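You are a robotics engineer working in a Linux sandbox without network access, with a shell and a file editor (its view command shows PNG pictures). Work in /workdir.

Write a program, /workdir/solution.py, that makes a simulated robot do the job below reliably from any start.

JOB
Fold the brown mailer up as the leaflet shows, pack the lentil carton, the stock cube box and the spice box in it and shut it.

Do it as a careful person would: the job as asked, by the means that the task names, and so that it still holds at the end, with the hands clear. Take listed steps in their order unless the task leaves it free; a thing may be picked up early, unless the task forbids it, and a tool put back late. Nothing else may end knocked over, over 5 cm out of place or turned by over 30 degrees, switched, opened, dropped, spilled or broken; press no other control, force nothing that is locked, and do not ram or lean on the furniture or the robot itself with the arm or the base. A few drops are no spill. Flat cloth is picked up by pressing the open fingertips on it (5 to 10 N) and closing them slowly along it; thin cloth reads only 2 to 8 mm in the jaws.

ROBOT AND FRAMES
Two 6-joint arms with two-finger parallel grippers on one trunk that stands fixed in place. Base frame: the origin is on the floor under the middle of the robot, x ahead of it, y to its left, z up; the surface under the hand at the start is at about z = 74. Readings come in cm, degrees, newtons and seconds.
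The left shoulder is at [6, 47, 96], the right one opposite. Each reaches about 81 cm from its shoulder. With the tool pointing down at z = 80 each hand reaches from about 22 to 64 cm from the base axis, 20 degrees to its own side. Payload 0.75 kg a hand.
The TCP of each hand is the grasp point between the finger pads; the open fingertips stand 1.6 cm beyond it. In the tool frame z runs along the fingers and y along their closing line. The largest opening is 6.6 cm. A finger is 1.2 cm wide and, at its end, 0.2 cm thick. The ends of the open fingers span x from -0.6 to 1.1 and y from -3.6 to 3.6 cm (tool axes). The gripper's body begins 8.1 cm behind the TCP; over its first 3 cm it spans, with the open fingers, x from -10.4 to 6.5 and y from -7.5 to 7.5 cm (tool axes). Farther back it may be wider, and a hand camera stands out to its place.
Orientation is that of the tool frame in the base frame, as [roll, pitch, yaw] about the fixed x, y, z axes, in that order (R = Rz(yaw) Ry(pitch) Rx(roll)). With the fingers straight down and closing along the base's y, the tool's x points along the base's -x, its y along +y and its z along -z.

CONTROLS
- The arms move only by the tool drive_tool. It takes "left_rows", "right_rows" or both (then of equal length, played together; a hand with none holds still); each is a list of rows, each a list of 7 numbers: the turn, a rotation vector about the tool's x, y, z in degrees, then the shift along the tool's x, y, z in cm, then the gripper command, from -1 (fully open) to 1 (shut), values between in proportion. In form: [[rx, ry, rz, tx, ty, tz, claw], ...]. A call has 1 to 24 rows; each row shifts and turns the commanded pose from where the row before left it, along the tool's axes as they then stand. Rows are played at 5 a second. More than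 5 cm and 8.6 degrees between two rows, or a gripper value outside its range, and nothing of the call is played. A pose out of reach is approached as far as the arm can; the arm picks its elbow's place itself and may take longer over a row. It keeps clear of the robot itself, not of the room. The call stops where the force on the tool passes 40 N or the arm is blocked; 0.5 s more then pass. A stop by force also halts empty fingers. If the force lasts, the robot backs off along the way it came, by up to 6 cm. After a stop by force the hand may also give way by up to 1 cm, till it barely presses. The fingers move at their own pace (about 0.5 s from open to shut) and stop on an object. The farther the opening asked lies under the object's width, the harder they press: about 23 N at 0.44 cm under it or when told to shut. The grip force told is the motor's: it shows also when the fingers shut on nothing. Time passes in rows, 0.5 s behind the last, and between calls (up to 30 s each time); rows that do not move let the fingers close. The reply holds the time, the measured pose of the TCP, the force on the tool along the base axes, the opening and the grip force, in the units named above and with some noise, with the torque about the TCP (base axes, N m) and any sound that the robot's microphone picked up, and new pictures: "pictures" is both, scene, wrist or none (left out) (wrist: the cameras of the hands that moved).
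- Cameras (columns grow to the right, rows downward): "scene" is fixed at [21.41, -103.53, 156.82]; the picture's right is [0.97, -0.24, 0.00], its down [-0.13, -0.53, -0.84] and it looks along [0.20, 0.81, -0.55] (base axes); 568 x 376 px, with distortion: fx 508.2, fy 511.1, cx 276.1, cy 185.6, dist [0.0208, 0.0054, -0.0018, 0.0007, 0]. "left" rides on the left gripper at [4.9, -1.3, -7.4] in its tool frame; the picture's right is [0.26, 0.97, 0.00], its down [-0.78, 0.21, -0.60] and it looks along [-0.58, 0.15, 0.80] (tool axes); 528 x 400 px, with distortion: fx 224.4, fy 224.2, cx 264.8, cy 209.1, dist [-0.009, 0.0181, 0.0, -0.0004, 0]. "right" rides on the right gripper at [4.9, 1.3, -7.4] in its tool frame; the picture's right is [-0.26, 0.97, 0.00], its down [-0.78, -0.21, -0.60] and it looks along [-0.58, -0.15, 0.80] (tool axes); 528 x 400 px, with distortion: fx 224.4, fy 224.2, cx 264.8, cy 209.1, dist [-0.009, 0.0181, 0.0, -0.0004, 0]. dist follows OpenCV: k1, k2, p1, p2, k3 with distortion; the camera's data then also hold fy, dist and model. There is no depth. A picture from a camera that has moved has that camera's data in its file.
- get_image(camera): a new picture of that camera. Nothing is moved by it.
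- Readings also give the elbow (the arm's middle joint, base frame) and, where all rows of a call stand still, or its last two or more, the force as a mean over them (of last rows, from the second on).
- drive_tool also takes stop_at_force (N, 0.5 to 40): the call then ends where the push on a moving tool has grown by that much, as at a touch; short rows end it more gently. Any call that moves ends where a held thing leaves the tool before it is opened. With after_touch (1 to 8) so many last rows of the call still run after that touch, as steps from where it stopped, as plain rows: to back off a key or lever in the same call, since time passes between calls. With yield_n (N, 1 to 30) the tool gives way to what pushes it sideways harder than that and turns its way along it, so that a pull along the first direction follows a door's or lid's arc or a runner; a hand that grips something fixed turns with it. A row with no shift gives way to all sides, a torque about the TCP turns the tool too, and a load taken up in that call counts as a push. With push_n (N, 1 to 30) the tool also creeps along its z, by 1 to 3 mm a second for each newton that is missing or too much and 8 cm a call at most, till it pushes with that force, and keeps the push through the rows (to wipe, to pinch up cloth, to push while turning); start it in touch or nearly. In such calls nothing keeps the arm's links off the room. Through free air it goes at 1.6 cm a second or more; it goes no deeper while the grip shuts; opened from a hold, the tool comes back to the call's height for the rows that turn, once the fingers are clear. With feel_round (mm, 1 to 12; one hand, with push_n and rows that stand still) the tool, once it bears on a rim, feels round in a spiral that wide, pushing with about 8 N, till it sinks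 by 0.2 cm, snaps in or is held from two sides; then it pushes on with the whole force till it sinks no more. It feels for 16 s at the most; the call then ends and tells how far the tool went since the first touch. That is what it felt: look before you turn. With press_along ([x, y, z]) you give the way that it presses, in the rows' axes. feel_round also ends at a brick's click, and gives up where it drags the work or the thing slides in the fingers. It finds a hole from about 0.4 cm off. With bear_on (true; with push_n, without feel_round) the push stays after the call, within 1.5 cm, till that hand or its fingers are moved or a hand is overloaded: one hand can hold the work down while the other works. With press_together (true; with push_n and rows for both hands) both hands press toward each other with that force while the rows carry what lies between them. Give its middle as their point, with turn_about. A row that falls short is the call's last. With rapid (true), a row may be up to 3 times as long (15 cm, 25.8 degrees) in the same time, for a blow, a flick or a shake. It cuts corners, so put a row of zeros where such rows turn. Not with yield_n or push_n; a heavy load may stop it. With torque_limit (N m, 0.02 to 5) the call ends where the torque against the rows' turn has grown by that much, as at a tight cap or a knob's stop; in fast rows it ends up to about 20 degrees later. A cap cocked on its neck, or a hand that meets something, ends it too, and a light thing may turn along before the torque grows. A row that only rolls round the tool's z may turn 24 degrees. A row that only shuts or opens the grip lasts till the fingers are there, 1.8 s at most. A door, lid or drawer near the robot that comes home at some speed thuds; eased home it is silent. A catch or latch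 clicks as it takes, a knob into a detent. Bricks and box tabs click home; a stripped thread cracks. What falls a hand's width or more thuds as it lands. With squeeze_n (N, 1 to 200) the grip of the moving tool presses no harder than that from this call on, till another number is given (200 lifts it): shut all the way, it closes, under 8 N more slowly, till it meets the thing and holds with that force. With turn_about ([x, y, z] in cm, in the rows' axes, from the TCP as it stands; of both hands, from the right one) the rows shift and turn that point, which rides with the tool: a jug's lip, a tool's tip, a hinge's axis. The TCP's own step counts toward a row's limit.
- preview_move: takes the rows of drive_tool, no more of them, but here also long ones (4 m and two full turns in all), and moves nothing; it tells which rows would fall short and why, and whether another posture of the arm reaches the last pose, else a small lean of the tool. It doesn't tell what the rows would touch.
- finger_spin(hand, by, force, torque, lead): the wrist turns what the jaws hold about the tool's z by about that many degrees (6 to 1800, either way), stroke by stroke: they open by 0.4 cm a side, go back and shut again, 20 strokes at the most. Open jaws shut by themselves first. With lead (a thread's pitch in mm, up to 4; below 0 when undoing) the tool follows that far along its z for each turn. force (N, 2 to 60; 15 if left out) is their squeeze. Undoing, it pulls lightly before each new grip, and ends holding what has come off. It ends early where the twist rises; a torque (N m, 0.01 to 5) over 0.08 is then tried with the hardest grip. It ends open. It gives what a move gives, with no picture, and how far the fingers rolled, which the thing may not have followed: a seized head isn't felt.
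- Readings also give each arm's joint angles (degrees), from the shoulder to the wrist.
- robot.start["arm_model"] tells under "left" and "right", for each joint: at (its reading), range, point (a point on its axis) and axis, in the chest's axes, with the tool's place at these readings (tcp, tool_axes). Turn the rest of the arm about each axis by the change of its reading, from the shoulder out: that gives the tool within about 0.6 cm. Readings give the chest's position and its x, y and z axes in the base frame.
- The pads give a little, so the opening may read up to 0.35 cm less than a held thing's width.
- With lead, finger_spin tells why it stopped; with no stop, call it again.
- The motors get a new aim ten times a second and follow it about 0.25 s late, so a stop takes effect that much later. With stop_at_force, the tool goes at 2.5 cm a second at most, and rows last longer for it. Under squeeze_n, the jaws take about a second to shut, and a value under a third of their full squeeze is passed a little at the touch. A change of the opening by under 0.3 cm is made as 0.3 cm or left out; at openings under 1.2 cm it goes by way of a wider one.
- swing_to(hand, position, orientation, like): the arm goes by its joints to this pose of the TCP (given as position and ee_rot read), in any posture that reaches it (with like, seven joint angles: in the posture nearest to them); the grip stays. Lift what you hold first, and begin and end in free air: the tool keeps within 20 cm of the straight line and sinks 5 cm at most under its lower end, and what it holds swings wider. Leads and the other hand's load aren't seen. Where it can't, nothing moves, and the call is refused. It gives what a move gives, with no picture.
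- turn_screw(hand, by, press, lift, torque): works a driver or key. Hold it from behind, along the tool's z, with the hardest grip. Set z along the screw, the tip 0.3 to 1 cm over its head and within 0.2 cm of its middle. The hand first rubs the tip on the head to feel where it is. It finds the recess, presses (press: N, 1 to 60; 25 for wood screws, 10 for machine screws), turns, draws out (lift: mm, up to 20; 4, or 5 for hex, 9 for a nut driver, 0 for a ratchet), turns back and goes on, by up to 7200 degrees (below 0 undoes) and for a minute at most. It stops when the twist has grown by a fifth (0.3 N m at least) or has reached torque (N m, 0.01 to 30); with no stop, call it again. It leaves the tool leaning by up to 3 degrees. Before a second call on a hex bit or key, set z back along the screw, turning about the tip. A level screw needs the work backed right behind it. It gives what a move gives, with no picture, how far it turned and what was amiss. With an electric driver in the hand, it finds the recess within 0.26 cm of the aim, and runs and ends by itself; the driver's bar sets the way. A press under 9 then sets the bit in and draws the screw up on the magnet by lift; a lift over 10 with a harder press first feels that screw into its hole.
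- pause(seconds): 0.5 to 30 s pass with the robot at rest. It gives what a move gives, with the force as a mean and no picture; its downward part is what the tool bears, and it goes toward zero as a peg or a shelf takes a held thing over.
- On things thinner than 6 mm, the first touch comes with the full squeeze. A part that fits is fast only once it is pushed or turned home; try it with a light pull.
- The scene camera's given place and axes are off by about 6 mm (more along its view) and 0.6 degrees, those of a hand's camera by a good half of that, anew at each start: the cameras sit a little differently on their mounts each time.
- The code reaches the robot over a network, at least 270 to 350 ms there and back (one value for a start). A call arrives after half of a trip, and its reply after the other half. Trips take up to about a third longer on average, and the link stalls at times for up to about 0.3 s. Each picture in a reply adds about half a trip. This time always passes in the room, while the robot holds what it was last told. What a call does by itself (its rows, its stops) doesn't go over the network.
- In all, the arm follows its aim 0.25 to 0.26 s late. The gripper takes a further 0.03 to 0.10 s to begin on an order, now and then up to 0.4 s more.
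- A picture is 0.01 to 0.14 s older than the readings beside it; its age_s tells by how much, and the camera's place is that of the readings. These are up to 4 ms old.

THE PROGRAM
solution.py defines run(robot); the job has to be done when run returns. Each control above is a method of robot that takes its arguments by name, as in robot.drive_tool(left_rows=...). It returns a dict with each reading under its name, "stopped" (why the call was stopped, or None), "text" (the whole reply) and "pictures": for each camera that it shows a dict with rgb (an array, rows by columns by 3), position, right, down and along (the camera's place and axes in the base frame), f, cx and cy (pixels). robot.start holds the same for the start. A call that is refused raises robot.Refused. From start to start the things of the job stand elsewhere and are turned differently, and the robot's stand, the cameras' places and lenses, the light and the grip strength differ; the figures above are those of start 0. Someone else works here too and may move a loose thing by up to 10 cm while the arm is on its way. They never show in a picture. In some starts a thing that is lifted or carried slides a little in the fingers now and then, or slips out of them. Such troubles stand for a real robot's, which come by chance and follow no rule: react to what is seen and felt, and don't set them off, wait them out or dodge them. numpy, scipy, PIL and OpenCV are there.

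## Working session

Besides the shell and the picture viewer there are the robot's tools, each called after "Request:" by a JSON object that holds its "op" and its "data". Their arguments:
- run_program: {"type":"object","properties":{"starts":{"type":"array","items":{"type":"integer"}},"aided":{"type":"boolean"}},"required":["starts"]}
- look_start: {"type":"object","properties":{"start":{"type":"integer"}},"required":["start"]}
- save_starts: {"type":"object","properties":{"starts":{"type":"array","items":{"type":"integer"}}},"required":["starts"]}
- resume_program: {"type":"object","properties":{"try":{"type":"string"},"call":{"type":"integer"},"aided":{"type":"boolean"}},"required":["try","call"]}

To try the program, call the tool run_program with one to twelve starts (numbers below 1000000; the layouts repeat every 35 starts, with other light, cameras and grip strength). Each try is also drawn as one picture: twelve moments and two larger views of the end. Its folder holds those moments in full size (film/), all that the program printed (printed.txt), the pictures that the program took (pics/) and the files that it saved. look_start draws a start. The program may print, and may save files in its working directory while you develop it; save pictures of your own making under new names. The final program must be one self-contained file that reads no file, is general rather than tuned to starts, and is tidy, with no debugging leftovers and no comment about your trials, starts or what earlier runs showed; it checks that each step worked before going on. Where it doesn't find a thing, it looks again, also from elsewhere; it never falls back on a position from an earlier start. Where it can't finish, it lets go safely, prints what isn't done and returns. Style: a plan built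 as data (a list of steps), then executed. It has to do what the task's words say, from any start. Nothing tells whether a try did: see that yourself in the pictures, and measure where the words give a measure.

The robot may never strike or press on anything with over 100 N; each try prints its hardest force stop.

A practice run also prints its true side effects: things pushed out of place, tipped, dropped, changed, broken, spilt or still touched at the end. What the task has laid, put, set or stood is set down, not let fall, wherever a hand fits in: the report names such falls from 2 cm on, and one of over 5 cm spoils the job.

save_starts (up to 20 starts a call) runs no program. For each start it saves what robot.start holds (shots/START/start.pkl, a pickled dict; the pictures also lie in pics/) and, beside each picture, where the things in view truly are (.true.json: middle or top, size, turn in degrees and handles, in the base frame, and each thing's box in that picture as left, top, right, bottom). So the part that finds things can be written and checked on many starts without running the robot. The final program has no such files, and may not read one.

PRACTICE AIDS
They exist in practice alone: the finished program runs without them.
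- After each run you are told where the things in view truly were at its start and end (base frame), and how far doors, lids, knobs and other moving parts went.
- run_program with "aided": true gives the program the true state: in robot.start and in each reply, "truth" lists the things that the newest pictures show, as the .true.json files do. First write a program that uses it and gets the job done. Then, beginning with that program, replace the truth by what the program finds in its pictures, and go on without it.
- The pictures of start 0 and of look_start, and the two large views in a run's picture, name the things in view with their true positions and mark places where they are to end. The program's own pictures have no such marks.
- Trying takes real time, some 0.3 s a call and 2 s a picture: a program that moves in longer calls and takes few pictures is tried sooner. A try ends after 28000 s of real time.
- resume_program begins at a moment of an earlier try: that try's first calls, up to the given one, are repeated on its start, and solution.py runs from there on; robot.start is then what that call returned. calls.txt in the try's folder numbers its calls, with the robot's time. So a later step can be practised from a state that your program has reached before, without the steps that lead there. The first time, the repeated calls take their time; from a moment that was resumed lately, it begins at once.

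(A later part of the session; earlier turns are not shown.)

```bash
cd /workdir && wc -l src/* && cat build.sh exp.py && python3 sum.py 66-66 | head -150
```

```text
  137 src/a_geom.py
   99 src/b_model.py
  180 src/c_cam.py
  136 src/d_arm.py
  120 src/dev.py
  213 src/e_cell.py
  123 src/f_find.py
  125 src/g_track.py
  263 src/i_goods.py
  349 src/j_fold.py
  118 src/k_plan.py
 1863 total
#!/bin/bash
# build.sh [final | [state.pkl]] ; exp.py holds dev settings
cd /workdir
if [ "$1" = final ]; then cat src/[a-z]_*.py > solution.py; else
cat src/[a-z]_*.py src/dev.py exp.py > solution.py
if [ -n "$1" ]; then python3 -c "
import base64,zlib
print();print('STATE=',base64.b64encode(zlib.compress(open('$1','rb').read())))" >> solution.py; fi; fi
python3 -c "import ast;ast.parse(open('solution.py').read())"
TRACE={'roll_side'}
066_start0 | FAILED at 29 shut the lid: it does not look right | err 0.2 q 0.72
    5x2:1>17 6x2:0>17 7:16 8:16 9:82 11:84 12:95,93 13:95,94 14:85,87 15:82,97cc 17x2:0,17>82,97cc !stopped in row 20 (left hand): the force on the to 22:le 2.1..7.4 st -7.9..-3.4 23:sp -2.9..1.7 24x2:le 1.9..6.9 st -7.4..-2.8 sp -2.7..1.8 26:94 27:37 29x3:51,64>53,59>54,58
066_start1 | done | err 0.3 q 0.8
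    5:16 6:18 7:16 8:16 9:80 10x4: !a pose was out of reach !a pose was out of reach 11:84 12:92,93 13:95,93 14:86,88 15:81,98cc 17:85,94cc 22:le 2.0..7.1 st -8.9..-4.4 23:sp -3.7..0.9 24x2:le 2.1..7.2 st -7.4..-2.8 sp -2.6..1.9 26:94 27x2:37>93 29:91,89
066_start12 | FAILED at 20 pack the lentil carton: the lentil carton is not to be seen | err 0.2 q 0.77
    4x2: 5:16 6:19 7:14 8:16 9:83 10x2: 11:83 12:93,92 13:95,94 14:85,90 15:81,98cc 17:80,99cc 20x4: !the lentil carton is no longer where it was !the lentil carton is not to be seen !the lentil carton is not to be seen
066_start2 | FAILED at 29 shut the lid: it does not look right | err 0.1 q 0.75
    5:16 6:19 7x2:0>16 8:17 9:82 10x2: 11:84 12:92,94 13:97,93 14:86,90 15:83,97cc 17:80,99cc 22:le 2.2..7.3 st -8.3..-3.8 23:sp -2.9..1.6 24:le 2.3..7.5 st -7.2..-2.6 sp -2.5..2.2 26:94 27x2:38>93 29x3:91,88>91,88>91,88
066_start31 | FAILED at 24 make room for the wings: it does not look right | err 0.2 q 0.8
    5:17 6:18 7:12 8:16 9:82 10x2: 11:84 12:92,93 13:99,93 14:87,90 15:81,98cc 17:80,99cc 20x2: !the lentil carton is no longer where it was 22:le 2.1..7.4 st -8.3..-3.7 23:sp -3.1..1.4 24x3:le 2.1..10.7 st -6.8..-2.2 sp -2.2..2.4
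066_start34 | FAILED at 17 roll the right side in: stopped in row 21 (left hand): the force on the tool passed its limit at 44 N (the readings are from after the st | err 0.3 q 0.69
    5x4:0>0>0>17 6:17 7:17 8:15 9:82 11:84 12:92,93 13:96,94 14:88,90 15:81,98cc 17x3:-1,18>58,19>40,19 !the right hand cannot reach [38.1 16.  77.3] !stopped in row 21 (left hand): the force on the to
066_start7 | done | err 0.2 q 0.64
    2: !the stock cube box is no longer where it was 4x2: 5x2:1>18 6x2:0>18 7:16 8:17 9:84 11:83 12:93,94 13:94,94 14:88,89 15:80,99cc 17:80,99cc 22:le 2.1..7.3 st -8.7..-4.0 23:sp -3.2..1.3 24:le 2.4..7.5 st -7.2..-2.3 sp -2.5..2.4 26:94 27x2:26>97 29x2:91,88>91,88
066_start9 | FAILED at 17 roll the right side in: the right hand cannot reach [37.1 23.  79.9] | err 0.2 q 0.74
    3x2: !the spice box is no longer where it was 5x3:0>1>17 6x3:0>0>19 7:16 8:17 9:83 11:84 12:91,93 13:95,94 14:86,89 15:81,98cc 17x3:1,18>1,19>7,19 !the right hand cannot reach [38.3 16.  77.3] !the right hand cannot reach [37.1 23.  79.9]
```

```bash
cd /workdir && cat src/a_geom.py src/b_model.py
```

```text
"""Fold a roll-end mailer, pack three small boxes in it and shut it, with two soft arms.

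Lengths are in cm and angles in degrees.  The mailer's frame has its origin on the table under the
middle of the floor panel, x toward the lid, y to the left and z up.
"""
import re
from typing import Callable, NamedTuple

import cv2
import numpy as np
from scipy.ndimage import map_coordinates

TABLE = 74.0
HANDS = ("left", "right")
SIDE = {"left": 1, "right": -1}
X, Y, Z = np.eye(3)


class Failed(Exception):
    """A step could not be done."""


# ---------------------------------------------------------------- geometry

def vec(*values):
    return np.array(values, float)


def unit(v):
    v = np.asarray(v, float)
    return v / np.linalg.norm(v, axis=-1, keepdims=True)


def sind(angle):
    return np.sin(np.radians(angle))


def cosd(angle):
    return np.cos(np.radians(angle))


def turn(rotvec):
    """The rotation matrix of a rotation vector in degrees."""
    return cv2.Rodrigues(np.radians(np.asarray(rotvec, float)))[0]


def rotvec(matrix):
    return np.degrees(cv2.Rodrigues(np.ascontiguousarray(matrix))[0].ravel())


def rot_x(angle):
    return turn([angle, 0, 0])


def rot_y(angle):
    return turn([0, angle, 0])


def rot_z(angle):
    return turn([0, 0, angle])


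def nearest_rotation(matrix):
    u, _, vt = np.linalg.svd(np.asarray(matrix, float))
    return u @ vt


class Frame:
    """A place with three axes."""

    def __init__(self, p=(0, 0, 0), R=None):
        self.p = np.asarray(p, float)
        self.R = np.eye(3) if R is None else R

    def __matmul__(self, other):
        return Frame(self.p + self.R @ other.p, self.R @ other.R)

    def inverse(self):
        return Frame(-self.R.T @ self.p, self.R.T)

    def out(self, points):
        """Points of this frame, in the frame it is given in."""
        return np.asarray(points, float) @ self.R.T + self.p

    def into(self, points):
        return (np.asarray(points, float) - self.p) @ self.R

    def nudged(self, six):
        """Shifted by the first three numbers and turned by the last three, in its own axes."""
        return self @ Frame(six[:3], turn(six[3:]))

    @property
    def yaw(self):
        return np.degrees(np.arctan2(self.R[1, 0], self.R[0, 0]))

    def shifted(self, x, y, yaw):
        """Slid over the table and turned about the upright."""
        return Frame(self.p + vec(x, y, 0), rot_z(yaw) @ self.R)

    def toward(self, other, share):
        return Frame(self.p + share * (other.p - self.p), self.R @ turn(share * rotvec(self.R.T @ other.R)))


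def on_table(x, y, yaw):
    return Frame([x, y, TABLE], rot_z(yaw))


def near(a, b, distance, angle):
    gap = a.inverse() @ b
    return np.hypot(*gap.p[:2]) < distance and abs(gap.yaw) < angle


def least_squares(residuals, x, rounds=4):
    """Gauss-Newton steps; returns the solution and its information matrix."""
    x = np.array(x, float)
    for _ in range(rounds):
        r = residuals(x)
        J = np.array([residuals(x + 1e-4 * e) - r for e in np.eye(len(x))]).T / 1e-4
        information = J.T @ J
        x -= np.linalg.solve(information + 1e-9 * np.eye(len(x)), J.T @ r)
    return x, information


def climb(score, x, steps, scales):
    """Changes one number at a time, by ever smaller steps, while the score grows."""
    x = np.array(x, float)
    best = score(x)
    for scale in scales:
        for _ in range(8):
            before = best
            for change in np.r_[np.diag(steps), -np.diag(steps)] * scale:
                result = score(x + change)
                if result > best:
                    best, x = result, x + change
            if best == before:
                break
    return x, best

# ---------------------------------------------------------------- the mailer

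CARD = 0.3


def both_halves(half):
    return half + [(x, -y) for x, y in reversed(half)]


def make_panels():
    """name: (parent, a point of the crease, its axis, outline), all as the blank lies flat."""
    panels = {
        "floor": (None, None, None, both_halves([(-5.9, 9.82), (5.9, 9.82)])),
        "front": ("floor", (-5.9, 0), (0, 1, 0), both_halves([(-10.65, 0.3), (-11.05, 0.87), (-11.68, 1.05),
                                                             (-11.68, 9.5), (-5.9, 9.5)])),
        "back": ("floor", (5.9, 0), (0, -1, 0), both_halves([(5.9, 9.5), (11.7, 9.5)])),
        "lid": ("back", (11.7, 0), (0, -1, 0), both_halves([(11.7, 8.72), (23.18, 8.72)])),
        "flap": ("lid", (23.18, 0), (0, -1, 0), both_halves([(23.18, 8.25), (26.1, 8.25), (27.06, 8.05),
                                                            (27.72, 7.63), (28.17, 6.97), (28.4, 5.94)])),
    }
    ear = [(6.35, 9.5), (6.35, 14.7), (6.72, 15.03), (9.93, 15.03), (11.3, 12.55), (11.5, 9.5)]
    wing = [(12.1, 8.72), (12.3, 9.64), (12.77, 10.5), (13.76, 11.59), (15.4, 12.78), (16.97, 13.63),
            (20.83, 13.6), (22.55, 8.72)]
    for hand, s in SIDE.items():
        for name, parent, crease, outline in (
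                ("front ear", "front", 9.5, [(-x, y) for x, y in ear]),
                ("back ear", "back", 9.5, ear),
                ("outer", "floor", 9.82, [(-6.02, 9.82), (-6.02, 15.63), (6.02, 15.63), (6.02, 9.82)]),
                ("top", hand + " outer", 15.63, [(-5.68, 15.63), (-5.68, 16.32), (5.68, 16.32), (5.68, 15.63)]),
                ("inner", hand + " top", 16.32, [(-5.66, 16.32), (-5.33, 21.97), (5.33, 21.97), (5.66, 16.32)]),
                ("wing", "lid", 8.72, wing)):
            panels[f"{hand} {name}"] = (parent, (0, s * crease), (s, 0, 0), [(x, s * y) for x, y in outline])
    return panels


PANELS = make_panels()
TABS = [(x, s * 22.1) for x in (-3.1, 3.1) for s in (1, -1)]


def panel_frames(angles):
    """For each panel, the frame that takes its points from the flat blank to where they are now."""
    frames = {}
    for name, (parent, point, axis, _) in PANELS.items():
        if parent is None:
            frames[name] = Frame()
        else:
            R = turn(angles.get(name, 0.0) * np.array(axis))
            pivot = vec(*point, CARD / 2)
            frames[name] = frames[parent] @ Frame(pivot - R @ pivot, R)
    return frames


def outline_raster(outline, scale=20):
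    raster = np.zeros((50 * scale, 50 * scale), np.uint8)
    cv2.fillPoly(raster, [np.round((np.array(outline) + (15, 25)) * scale * 16).astype(np.int32)], 1, shift=4)
    return raster > 0


RASTERS = {name: outline_raster(panel[3]) for name, panel in PANELS.items()}


def in_panel(name, points):
    """Which points of the flat blank lie in this panel."""
    index = np.clip(np.round((points[..., :2] + (15, 25)) * 20), 0, 999).astype(int)
    return RASTERS[name][index[..., 1], index[..., 0]]


def panel_edges(name, step=0.45):
    """Points along a panel's outline, with the outward direction at each."""
    outline = np.c_[PANELS[name][3], np.full(len(PANELS[name][3]), CARD / 2)]
    points, outward = [], []
    for a, b in zip(outline, np.roll(outline, -1, axis=0)):
        count = max(1, int(np.linalg.norm(b - a) / step))
        normal = unit(np.cross(b - a, [0, 0, 1]))
        if in_panel(name, (a + b) / 2 + 0.15 * normal):
            normal = -normal
        for share in (np.arange(count) + 0.5) / count:
            point = a + share * (b - a)
            if not any(abs(point[0] - x) < 1.5 and abs(point[1] - y) < 0.3 for x, y in TABS):
                points.append(point)
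                outward.append(normal)
    return np.array(points), np.array(outward)


EDGES = {name: panel_edges(name) for name in PANELS}


def first_hit(frames, origin, rays):
    """How far along each ray the first panel lies (inf for none), and that panel's number."""
    depth = np.full(rays.shape[:-1], np.inf)
    which = np.full(rays.shape[:-1], -1)
    for number, (name, frame) in enumerate(frames.items()):
        start, along = frame.into(origin), rays @ frame.R
        t = (CARD / 2 - start[2]) / np.where(abs(along[..., 2]) < 1e-6, 1e-6, along[..., 2])
        hit = (t > 0) & (t < depth) & in_panel(name, start + t[..., None] * along)
        depth[hit], which[hit] = t[hit], number
    return depth, which
```

```bash
cd /workdir && cat src/d_arm.py src/e_cell.py
```

```text
# ---------------------------------------------------------------- arms

JOINTS = [0, 1, 3, 4, 5, 6]
TIP = Frame([0.4, 0, 1.68])
WIDEST = 6.6
FRICTION = vec(0.15, 0, 0.38, 0.17, 0.21, 0.12)
FRICTION_PER_LEVER = vec(0, 0.0165, 0, 0, 0, 0)
SAG_PER_LEVER = vec(0, 0.022, 0.016, 0.047, 0.025, 0)
STIFFNESS = vec(110, 670, 575, 200, 95, 26)


def read_frame(reply, hand):
    roll, pitch, yaw = reply[hand + "_ee_rot"]
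    return Frame(reply[hand + "_position"], rot_z(yaw) @ rot_y(pitch) @ rot_x(roll))


def roll_pitch_yaw(R):
    return np.degrees([np.arctan2(R[2, 1], R[2, 2]), -np.arcsin(R[2, 0]), np.arctan2(R[1, 0], R[0, 0])]).tolist()


class Arm:
    """The kinematics of one arm, and what has been learnt about how far its readings are off."""

    def __init__(self, hand, start):
        model = start["arm_model"][hand]
        chest = Frame(start["chest position"], nearest_rotation(np.array(start["chest axes"]).T))
        self.hand = hand
        self.rest = np.array(model["at"])[JOINTS]
        self.limits = np.array(model["range"])[JOINTS]
        self.points = chest.out(np.array(model["point"])[JOINTS])
        self.axes = unit(np.array(model["axis"])[JOINTS] @ chest.R.T)
        self.rest_tool = chest @ Frame(model["tcp"], nearest_rotation(np.array(model["tool_axes"]).T))
        self.errors = np.zeros(12)
        self.joints = self.rest
        self.read(start)
        self.mount = self.nominal(self.joints).inverse() @ given_frame(start["pictures"][hand])
        self.command = read_frame(start, hand)
        self.aim = self.joints.copy()
        self.lag = np.zeros(6)
        self.push = np.zeros(3)
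        self.opening = WIDEST

    def read(self, reply):
        guess = np.array(reply[self.hand + "_joint angles"])[JOINTS]
        exact, _ = self.solve(read_frame(reply, self.hand), guess)
        self.joints = exact if abs(exact - guess).max() < 1 else guess
        self.width = reply[self.hand + "_width"]
        self.force = np.array(reply[self.hand + "_wrist_force"])

    def chain(self, joints):
        frame, points, axes = Frame(), [], []
        for point, axis, angle in zip(self.points, self.axes, joints - self.rest):
            points.append(frame.out(point))
            axes.append(frame.R @ axis)
            R = turn(axis * angle)
            frame = frame @ Frame(point - R @ point, R)
        return frame @ self.rest_tool, np.array(points), np.array(axes)

    def nominal(self, joints):
        return self.chain(joints)[0]

    def solve(self, tool, joints):
        """Joint angles near the given ones that put the tool there, and by how much they miss."""
        for _ in range(60):
            now, points, axes = self.chain(joints)
            miss = np.r_[tool.p - now.p, 20 * np.radians(rotvec(tool.R @ now.R.T))]
            if np.linalg.norm(miss) < 0.003:
                break
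            J = np.r_[np.cross(axes, now.p - points).T, 20 * axes.T]
            step = np.degrees(np.linalg.solve(J.T @ J + 0.3 * np.eye(6), J.T @ miss))
            joints = np.clip(joints + step * min(1, 15 / abs(step).max()), *self.limits.T)
        return joints, np.linalg.norm(miss)

    def levers(self, joints):
        """The lever of the hand's weight about each joint."""
        tool, points, axes = self.chain(joints)
        return (np.cross(tool.out([0, 0, -10]) - points, [0, 0, -1]) * axes).sum(axis=1)

    def friction(self, joints):
        """By how much each joint trails its command."""
        return FRICTION + FRICTION_PER_LEVER * abs(self.levers(joints))

    def lead(self, lag, joints, new):
        """How far the command has to be ahead of each joint after this step."""
        friction = self.friction(new)
        return np.clip(lag + 8 * (new - joints), -friction, friction)

    def slip(self, joints, errors):
        """True minus read joint angles: an offset for each, and a sag that grows with the lever of the hand."""
        sag = np.zeros(6)
        sag[[1, 2, 4]] = errors[6:9] * self.levers(joints)[[1, 2, 4]] / (50, 30, 10)
        return errors[:6] + sag

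    def true_tool(self, joints, errors=None):
        errors = self.errors if errors is None else errors
        return self.nominal(joints + self.slip(joints, errors)) @ Frame(errors[9:12])

    def joints_for(self, tip, near):
        """The readings at which the fingertips truly stand there."""
        true, miss = self.solve(tip @ TIP.inverse() @ Frame(-self.errors[9:12]), near + self.slip(near, self.errors))
        return true - self.slip(true - self.errors[:6], self.errors), miss

    def posture_for(self, tip, wrist=1):
        """Readings for that pose with the wrist bent the usual way (1) or the other way (-1), if there are any."""
        for roll in (0, -120, 120):
            joints, miss = self.joints_for(tip, vec(35, 30, 110, 30 if wrist > 0 else -90, 45 * wrist, roll))
            if miss < 0.1 and joints[4] * wrist > 0:
                return joints
        return None

    def margin(self, tip):
        """How many degrees that pose lies from the joints' limits and from a straight or twisted wrist."""
        joints = self.posture_for(tip)
        if joints is None:
            return -1
        return min(joints[4], 135 - abs(joints[3]), *(joints - self.limits[:, 0]), *(self.limits[:, 1] - joints))

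    def command_for(self, joints, lag, push):
        """The pose to ask for, so that the soft joints come to these angles and the tips push with that force."""
        tool, points, axes = self.chain(joints)
        give = np.cross(axes, tool.out(TIP.p) - points) @ push / STIFFNESS
        return self.nominal(joints + lag - SAG_PER_LEVER * self.levers(joints) + give)

    def row_to(self, frame, opening):
        """The row of drive_tool that takes the command there, or as far as one row may."""
        step = self.command.inverse() @ frame
        spin = rotvec(step.R)
        share = min(1, 8.5 / max(np.linalg.norm(spin), 1e-9), 4.9 / max(np.linalg.norm(step.p), 1e-9))
        self.command, self.opening = self.command.nudged(share * np.r_[step.p, spin]), opening
        return np.r_[share * spin, share * step.p, np.clip(1 - 2 * opening / WIDEST, -1, 1)].tolist()

    @property
    def tip(self):
        return self.true_tool(self.joints) @ TIP


# ---------------------------------------------------------------- moving and looking

class Stopped(Failed):
    """A move ended early."""


class Goal(NamedTuple):
    """Where the fingertips are to be, how far open, how fast they go there (cm a row) and their push (N)."""
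    tip: Frame
    opening: float = None
    pace: float = 2.5
    push: np.ndarray = np.zeros(3)


class Cell:
    """The robot, with its estimates of its own errors and of where the mailer is."""

    def __init__(self, robot):
        self.robot = robot
        self.reply = robot.start
        self.arms = {hand: Arm(hand, robot.start) for hand in HANDS}
        self.hands = {hand: Hand(self, hand) for hand in HANDS}
        self.scene = given_frame(robot.start["pictures"]["scene"])
        self.box = None
        self.angles = {}
        self.locked = {}
        self.goods = {}
        self.views = []
        self.clicks = 0

    def take(self, reply):
        self.clicks += "".join(re.findall("heard: .*", reply.get("text", ""))).count("click")
        if "left_position" in reply:
            self.reply = reply
            for arm in self.arms.values():
                arm.read(reply)
        return reply

    def picture(self, camera, reply=None):
        data = (reply or self.take(self.robot.get_image(camera=camera)))["pictures"][camera]
        if camera == "scene":
            return Picture(data, self.scene)
        arm = self.arms[camera]
        return Picture(data, arm.true_tool(arm.joints) @ arm.mount, camera, arm.joints)

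    def planned_tip(self, hand):
        arm = self.arms[hand]
        return arm.true_tool(arm.aim) @ TIP

    def sample_paths(self, paths):
        """One (tip, opening, push) a row for each hand.

        The hands pass their n-th goals together, and wait at sharp corners, which the trailing arm would cut.
        """
        rows = {hand: [] for hand in paths}
        last = {hand: (self.planned_tip(hand), self.arms[hand].opening, self.arms[hand].push) for hand in paths}
        speeds = np.zeros((len(paths), 3))
        for index in range(max(map(len, paths.values()))):
            goals = {hand: path[min(index, len(path) - 1)] for hand, path in paths.items()}
            count = 1
            for hand, goal in goals.items():
                tip, _, push = last[hand]
                swing = np.linalg.norm(rotvec(tip.R.T @ goal.tip.R)) / min(7.0, 2 + 3 * goal.pace)
                travel = np.linalg.norm(goal.tip.p - tip.p) / goal.pace
                count = max(count, int(np.ceil(max(travel, swing, np.linalg.norm(goal.push - push) / 3) - 1e-6)))
            before, speeds = speeds, np.array([goal.tip.p - last[hand][0].p for hand, goal in goals.items()]) / count
            jolt = np.minimum(np.linalg.norm(speeds - before, axis=1), 1.4 * np.linalg.norm(before, axis=1)).max()
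            for hand, goal in goals.items():
                tip, opening, push = last[hand]
                rows[hand] += [last[hand]] * int(jolt / 1.3)
                last[hand] = (goal.tip, opening if goal.opening is None else goal.opening, goal.push)
                rows[hand] += [(tip.toward(goal.tip, share), last[hand][1], push + share * (goal.push - push))
                               for share in np.arange(1, count + 1) / count]
        return rows

    def play(self, commands, carrying=False, **options):
        """Sends the hands through these commanded (frame, opening) pairs.

        Card may slide out of the fingers on the way; the move then goes on from where it stopped.
        """
        while any(commands.values()):
            rows = {hand + "_rows": [self.arms[hand].row_to(*command) for command in frames[:24]]
                    for hand, frames in commands.items()}
            reply = self.take(self.robot.drive_tool(pictures="none", **rows, **options))
            played = 24
            if reply["stopped"] or "out of reach" in reply["text"]:
                slid = re.search(r"row (\d+).*held thing left", reply["stopped"] or "")
                if carrying or not slid:
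                    self.forget_aims()
                    raise Stopped(reply["stopped"] or "a pose was out of reach")
                played, count = int(slid.group(1)) - 1, max(map(len, commands.values()))
                for hand, arm in self.arms.items():
                    moved = hand in commands
                    commands.setdefault(hand, [(arm.command, arm.opening)] * count)
                    arm.command = arm.command_for(arm.joints, 0, np.zeros(3)) if moved else read_frame(reply, hand)
            commands = {hand: frames[played:] for hand, frames in commands.items()}

    def move(self, settle=0, **given):
        """Moves through a list of goals for each hand named, leading each joint by its friction."""
        paths = {hand: given.pop(hand) for hand in HANDS if hand in given}
        commands, ends = {}, {}
        for hand, rows in self.sample_paths(paths).items():
            arm, commands[hand] = self.arms[hand], []
            joints, lag = arm.aim, arm.lag
            for tip, opening, push in rows:
                new, miss = arm.joints_for(tip, joints)
                if miss > 0.5:
                    raise Failed(f"the {hand} hand cannot reach {np.round(tip.p, 1)}")
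                joints, lag = new, arm.lead(lag, joints, new)
                commands[hand].append((arm.command_for(joints, lag, push), opening))
            ends[hand] = (joints, lag, push)
        for hand, end in ends.items():
            self.arms[hand].aim, self.arms[hand].lag, self.arms[hand].push = end
        self.play(commands, **given)
        if settle:
            self.settle(paths, settle)

    def swing(self, hand, tip, wrist=1):
        """Goes there by the joints, which also tells exactly what pose the arm is commanded to."""
        arm = self.arms[hand]
        joints = arm.posture_for(tip, wrist)
        if joints is None:
            raise Failed(f"the {hand} hand cannot reach {np.round(tip.p, 1)}")
        lag = arm.lead(0, arm.joints, joints)
        command = arm.command_for(joints, lag, np.zeros(3))
        reply = self.take(self.robot.swing_to(hand=hand, position=command.p.tolist(),
                                              orientation=roll_pitch_yaw(command.R),
                                              like=np.insert(joints, 2, 0).tolist()))
        arm.command, arm.aim, arm.lag, arm.push = command, joints, lag, np.zeros(3)
        if reply["stopped"]:
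            self.forget_aims()
            raise Stopped(reply["stopped"])

    def forget_aims(self):
        """After a stop both arms are told to stay where they are."""
        for hand, arm in self.arms.items():
            arm.command, arm.aim = read_frame(self.reply, hand), arm.joints
            arm.lag, arm.push = np.zeros(6), np.zeros(3)

    def settle(self, hands, tolerance):
        """Pushes the joints that friction has left short of their aim."""
        for _ in range(5):
            commands = {}
            for hand in hands:
                arm = self.arms[hand]
                if np.linalg.norm(arm.tip.p - self.planned_tip(hand).p) > tolerance:
                    short, friction = arm.aim - arm.joints, arm.friction(arm.aim)
                    leading = np.sign(short) * arm.lag > 0.6 * friction
                    pushed = np.where(leading, arm.lag + short, 0.85 * np.sign(short) * friction)
                    arm.lag = np.clip(np.where(abs(short) > 0.04, pushed, arm.lag), -friction - 1, friction + 1)
                    commands[hand] = [(arm.command_for(arm.aim, arm.lag, arm.push), arm.opening)]
            if not commands:
                return
            self.play(commands)


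def tool_axes(pointing, camera_side):
    """The tool's axes with the fingers pointing that way and the hand camera toward that side."""
    z = unit(pointing)
    y = unit(np.cross(z, camera_side))
    return np.array([np.cross(y, z), y, z]).T


def posture(heading, lean=0.0, roll=0.0):
    """Fingers leaning by `lean` toward `heading` with the camera behind them, then rolled about themselves."""
    return rot_z(heading) @ rot_y(-lean) @ np.diag([-1.0, 1, -1]) @ rot_z(roll)


MIRROR = np.diag([1.0, -1, 1])


class Hand:
    """One hand at the mailer.  Poses are written for the right hand and mirrored for the left."""

    def __init__(self, cell, name):
        self.cell, self.name, self.arm = cell, name, cell.arms[name]
        self.mirror = np.eye(3) if name == "right" else MIRROR

    @property
    def other(self):
        return self.cell.hands["left" if self.name == "right" else "right"]

    def at(self, p, axes, opening=None, pace=2.5, push=(0, 0, 0), finger=None, frame=None):
        """A goal in the mailer's frame for the point between the tips, or for the tip that lies toward `finger`."""
        frame = frame or self.cell.box
        R = axes if np.ndim(axes) == 2 else posture(*axes)
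        if finger is not None:
            p = p - np.sign(R[:, 1] @ finger) * R[:, 1] * opening / 2
        tip = Frame(self.mirror @ p, self.mirror @ R @ self.mirror)
        return Goal(frame @ tip, opening, pace, frame.R @ self.mirror @ push)

    def here(self, shift=(0, 0, 0), opening=None, pace=2.5, push=(0, 0, 0), back=0.0):
        """A goal next to the present aim: shifted in the mailer's axes, and drawn back along the fingers."""
        tip, axes = self.cell.planned_tip(self.name), self.cell.box.R @ self.mirror
        return Goal(Frame(tip.p + axes @ shift - back * tip.R[:, 2], tip.R), opening, pace, axes @ push)

    def finger_height(self, finger):
        """How high over the table the tip is that lies toward `finger`."""
        tip = self.arm.tip
        side = np.sign(tip.R[:, 1] @ self.cell.box.R @ self.mirror @ finger)
        return tip.out(side * Y * self.arm.width / 2)[2] - TABLE

    def go(self, *goals, **options):
        self.cell.move(**{self.name: goals}, **options)

    def swing(self, goal, wrist=1):
        self.cell.swing(self.name, goal.tip, wrist)


def both(cell, path, **options):
    """Moves both hands along the same path, mirrored."""
    cell.move(**{name: path(hand) for name, hand in cell.hands.items()}, **options)
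```

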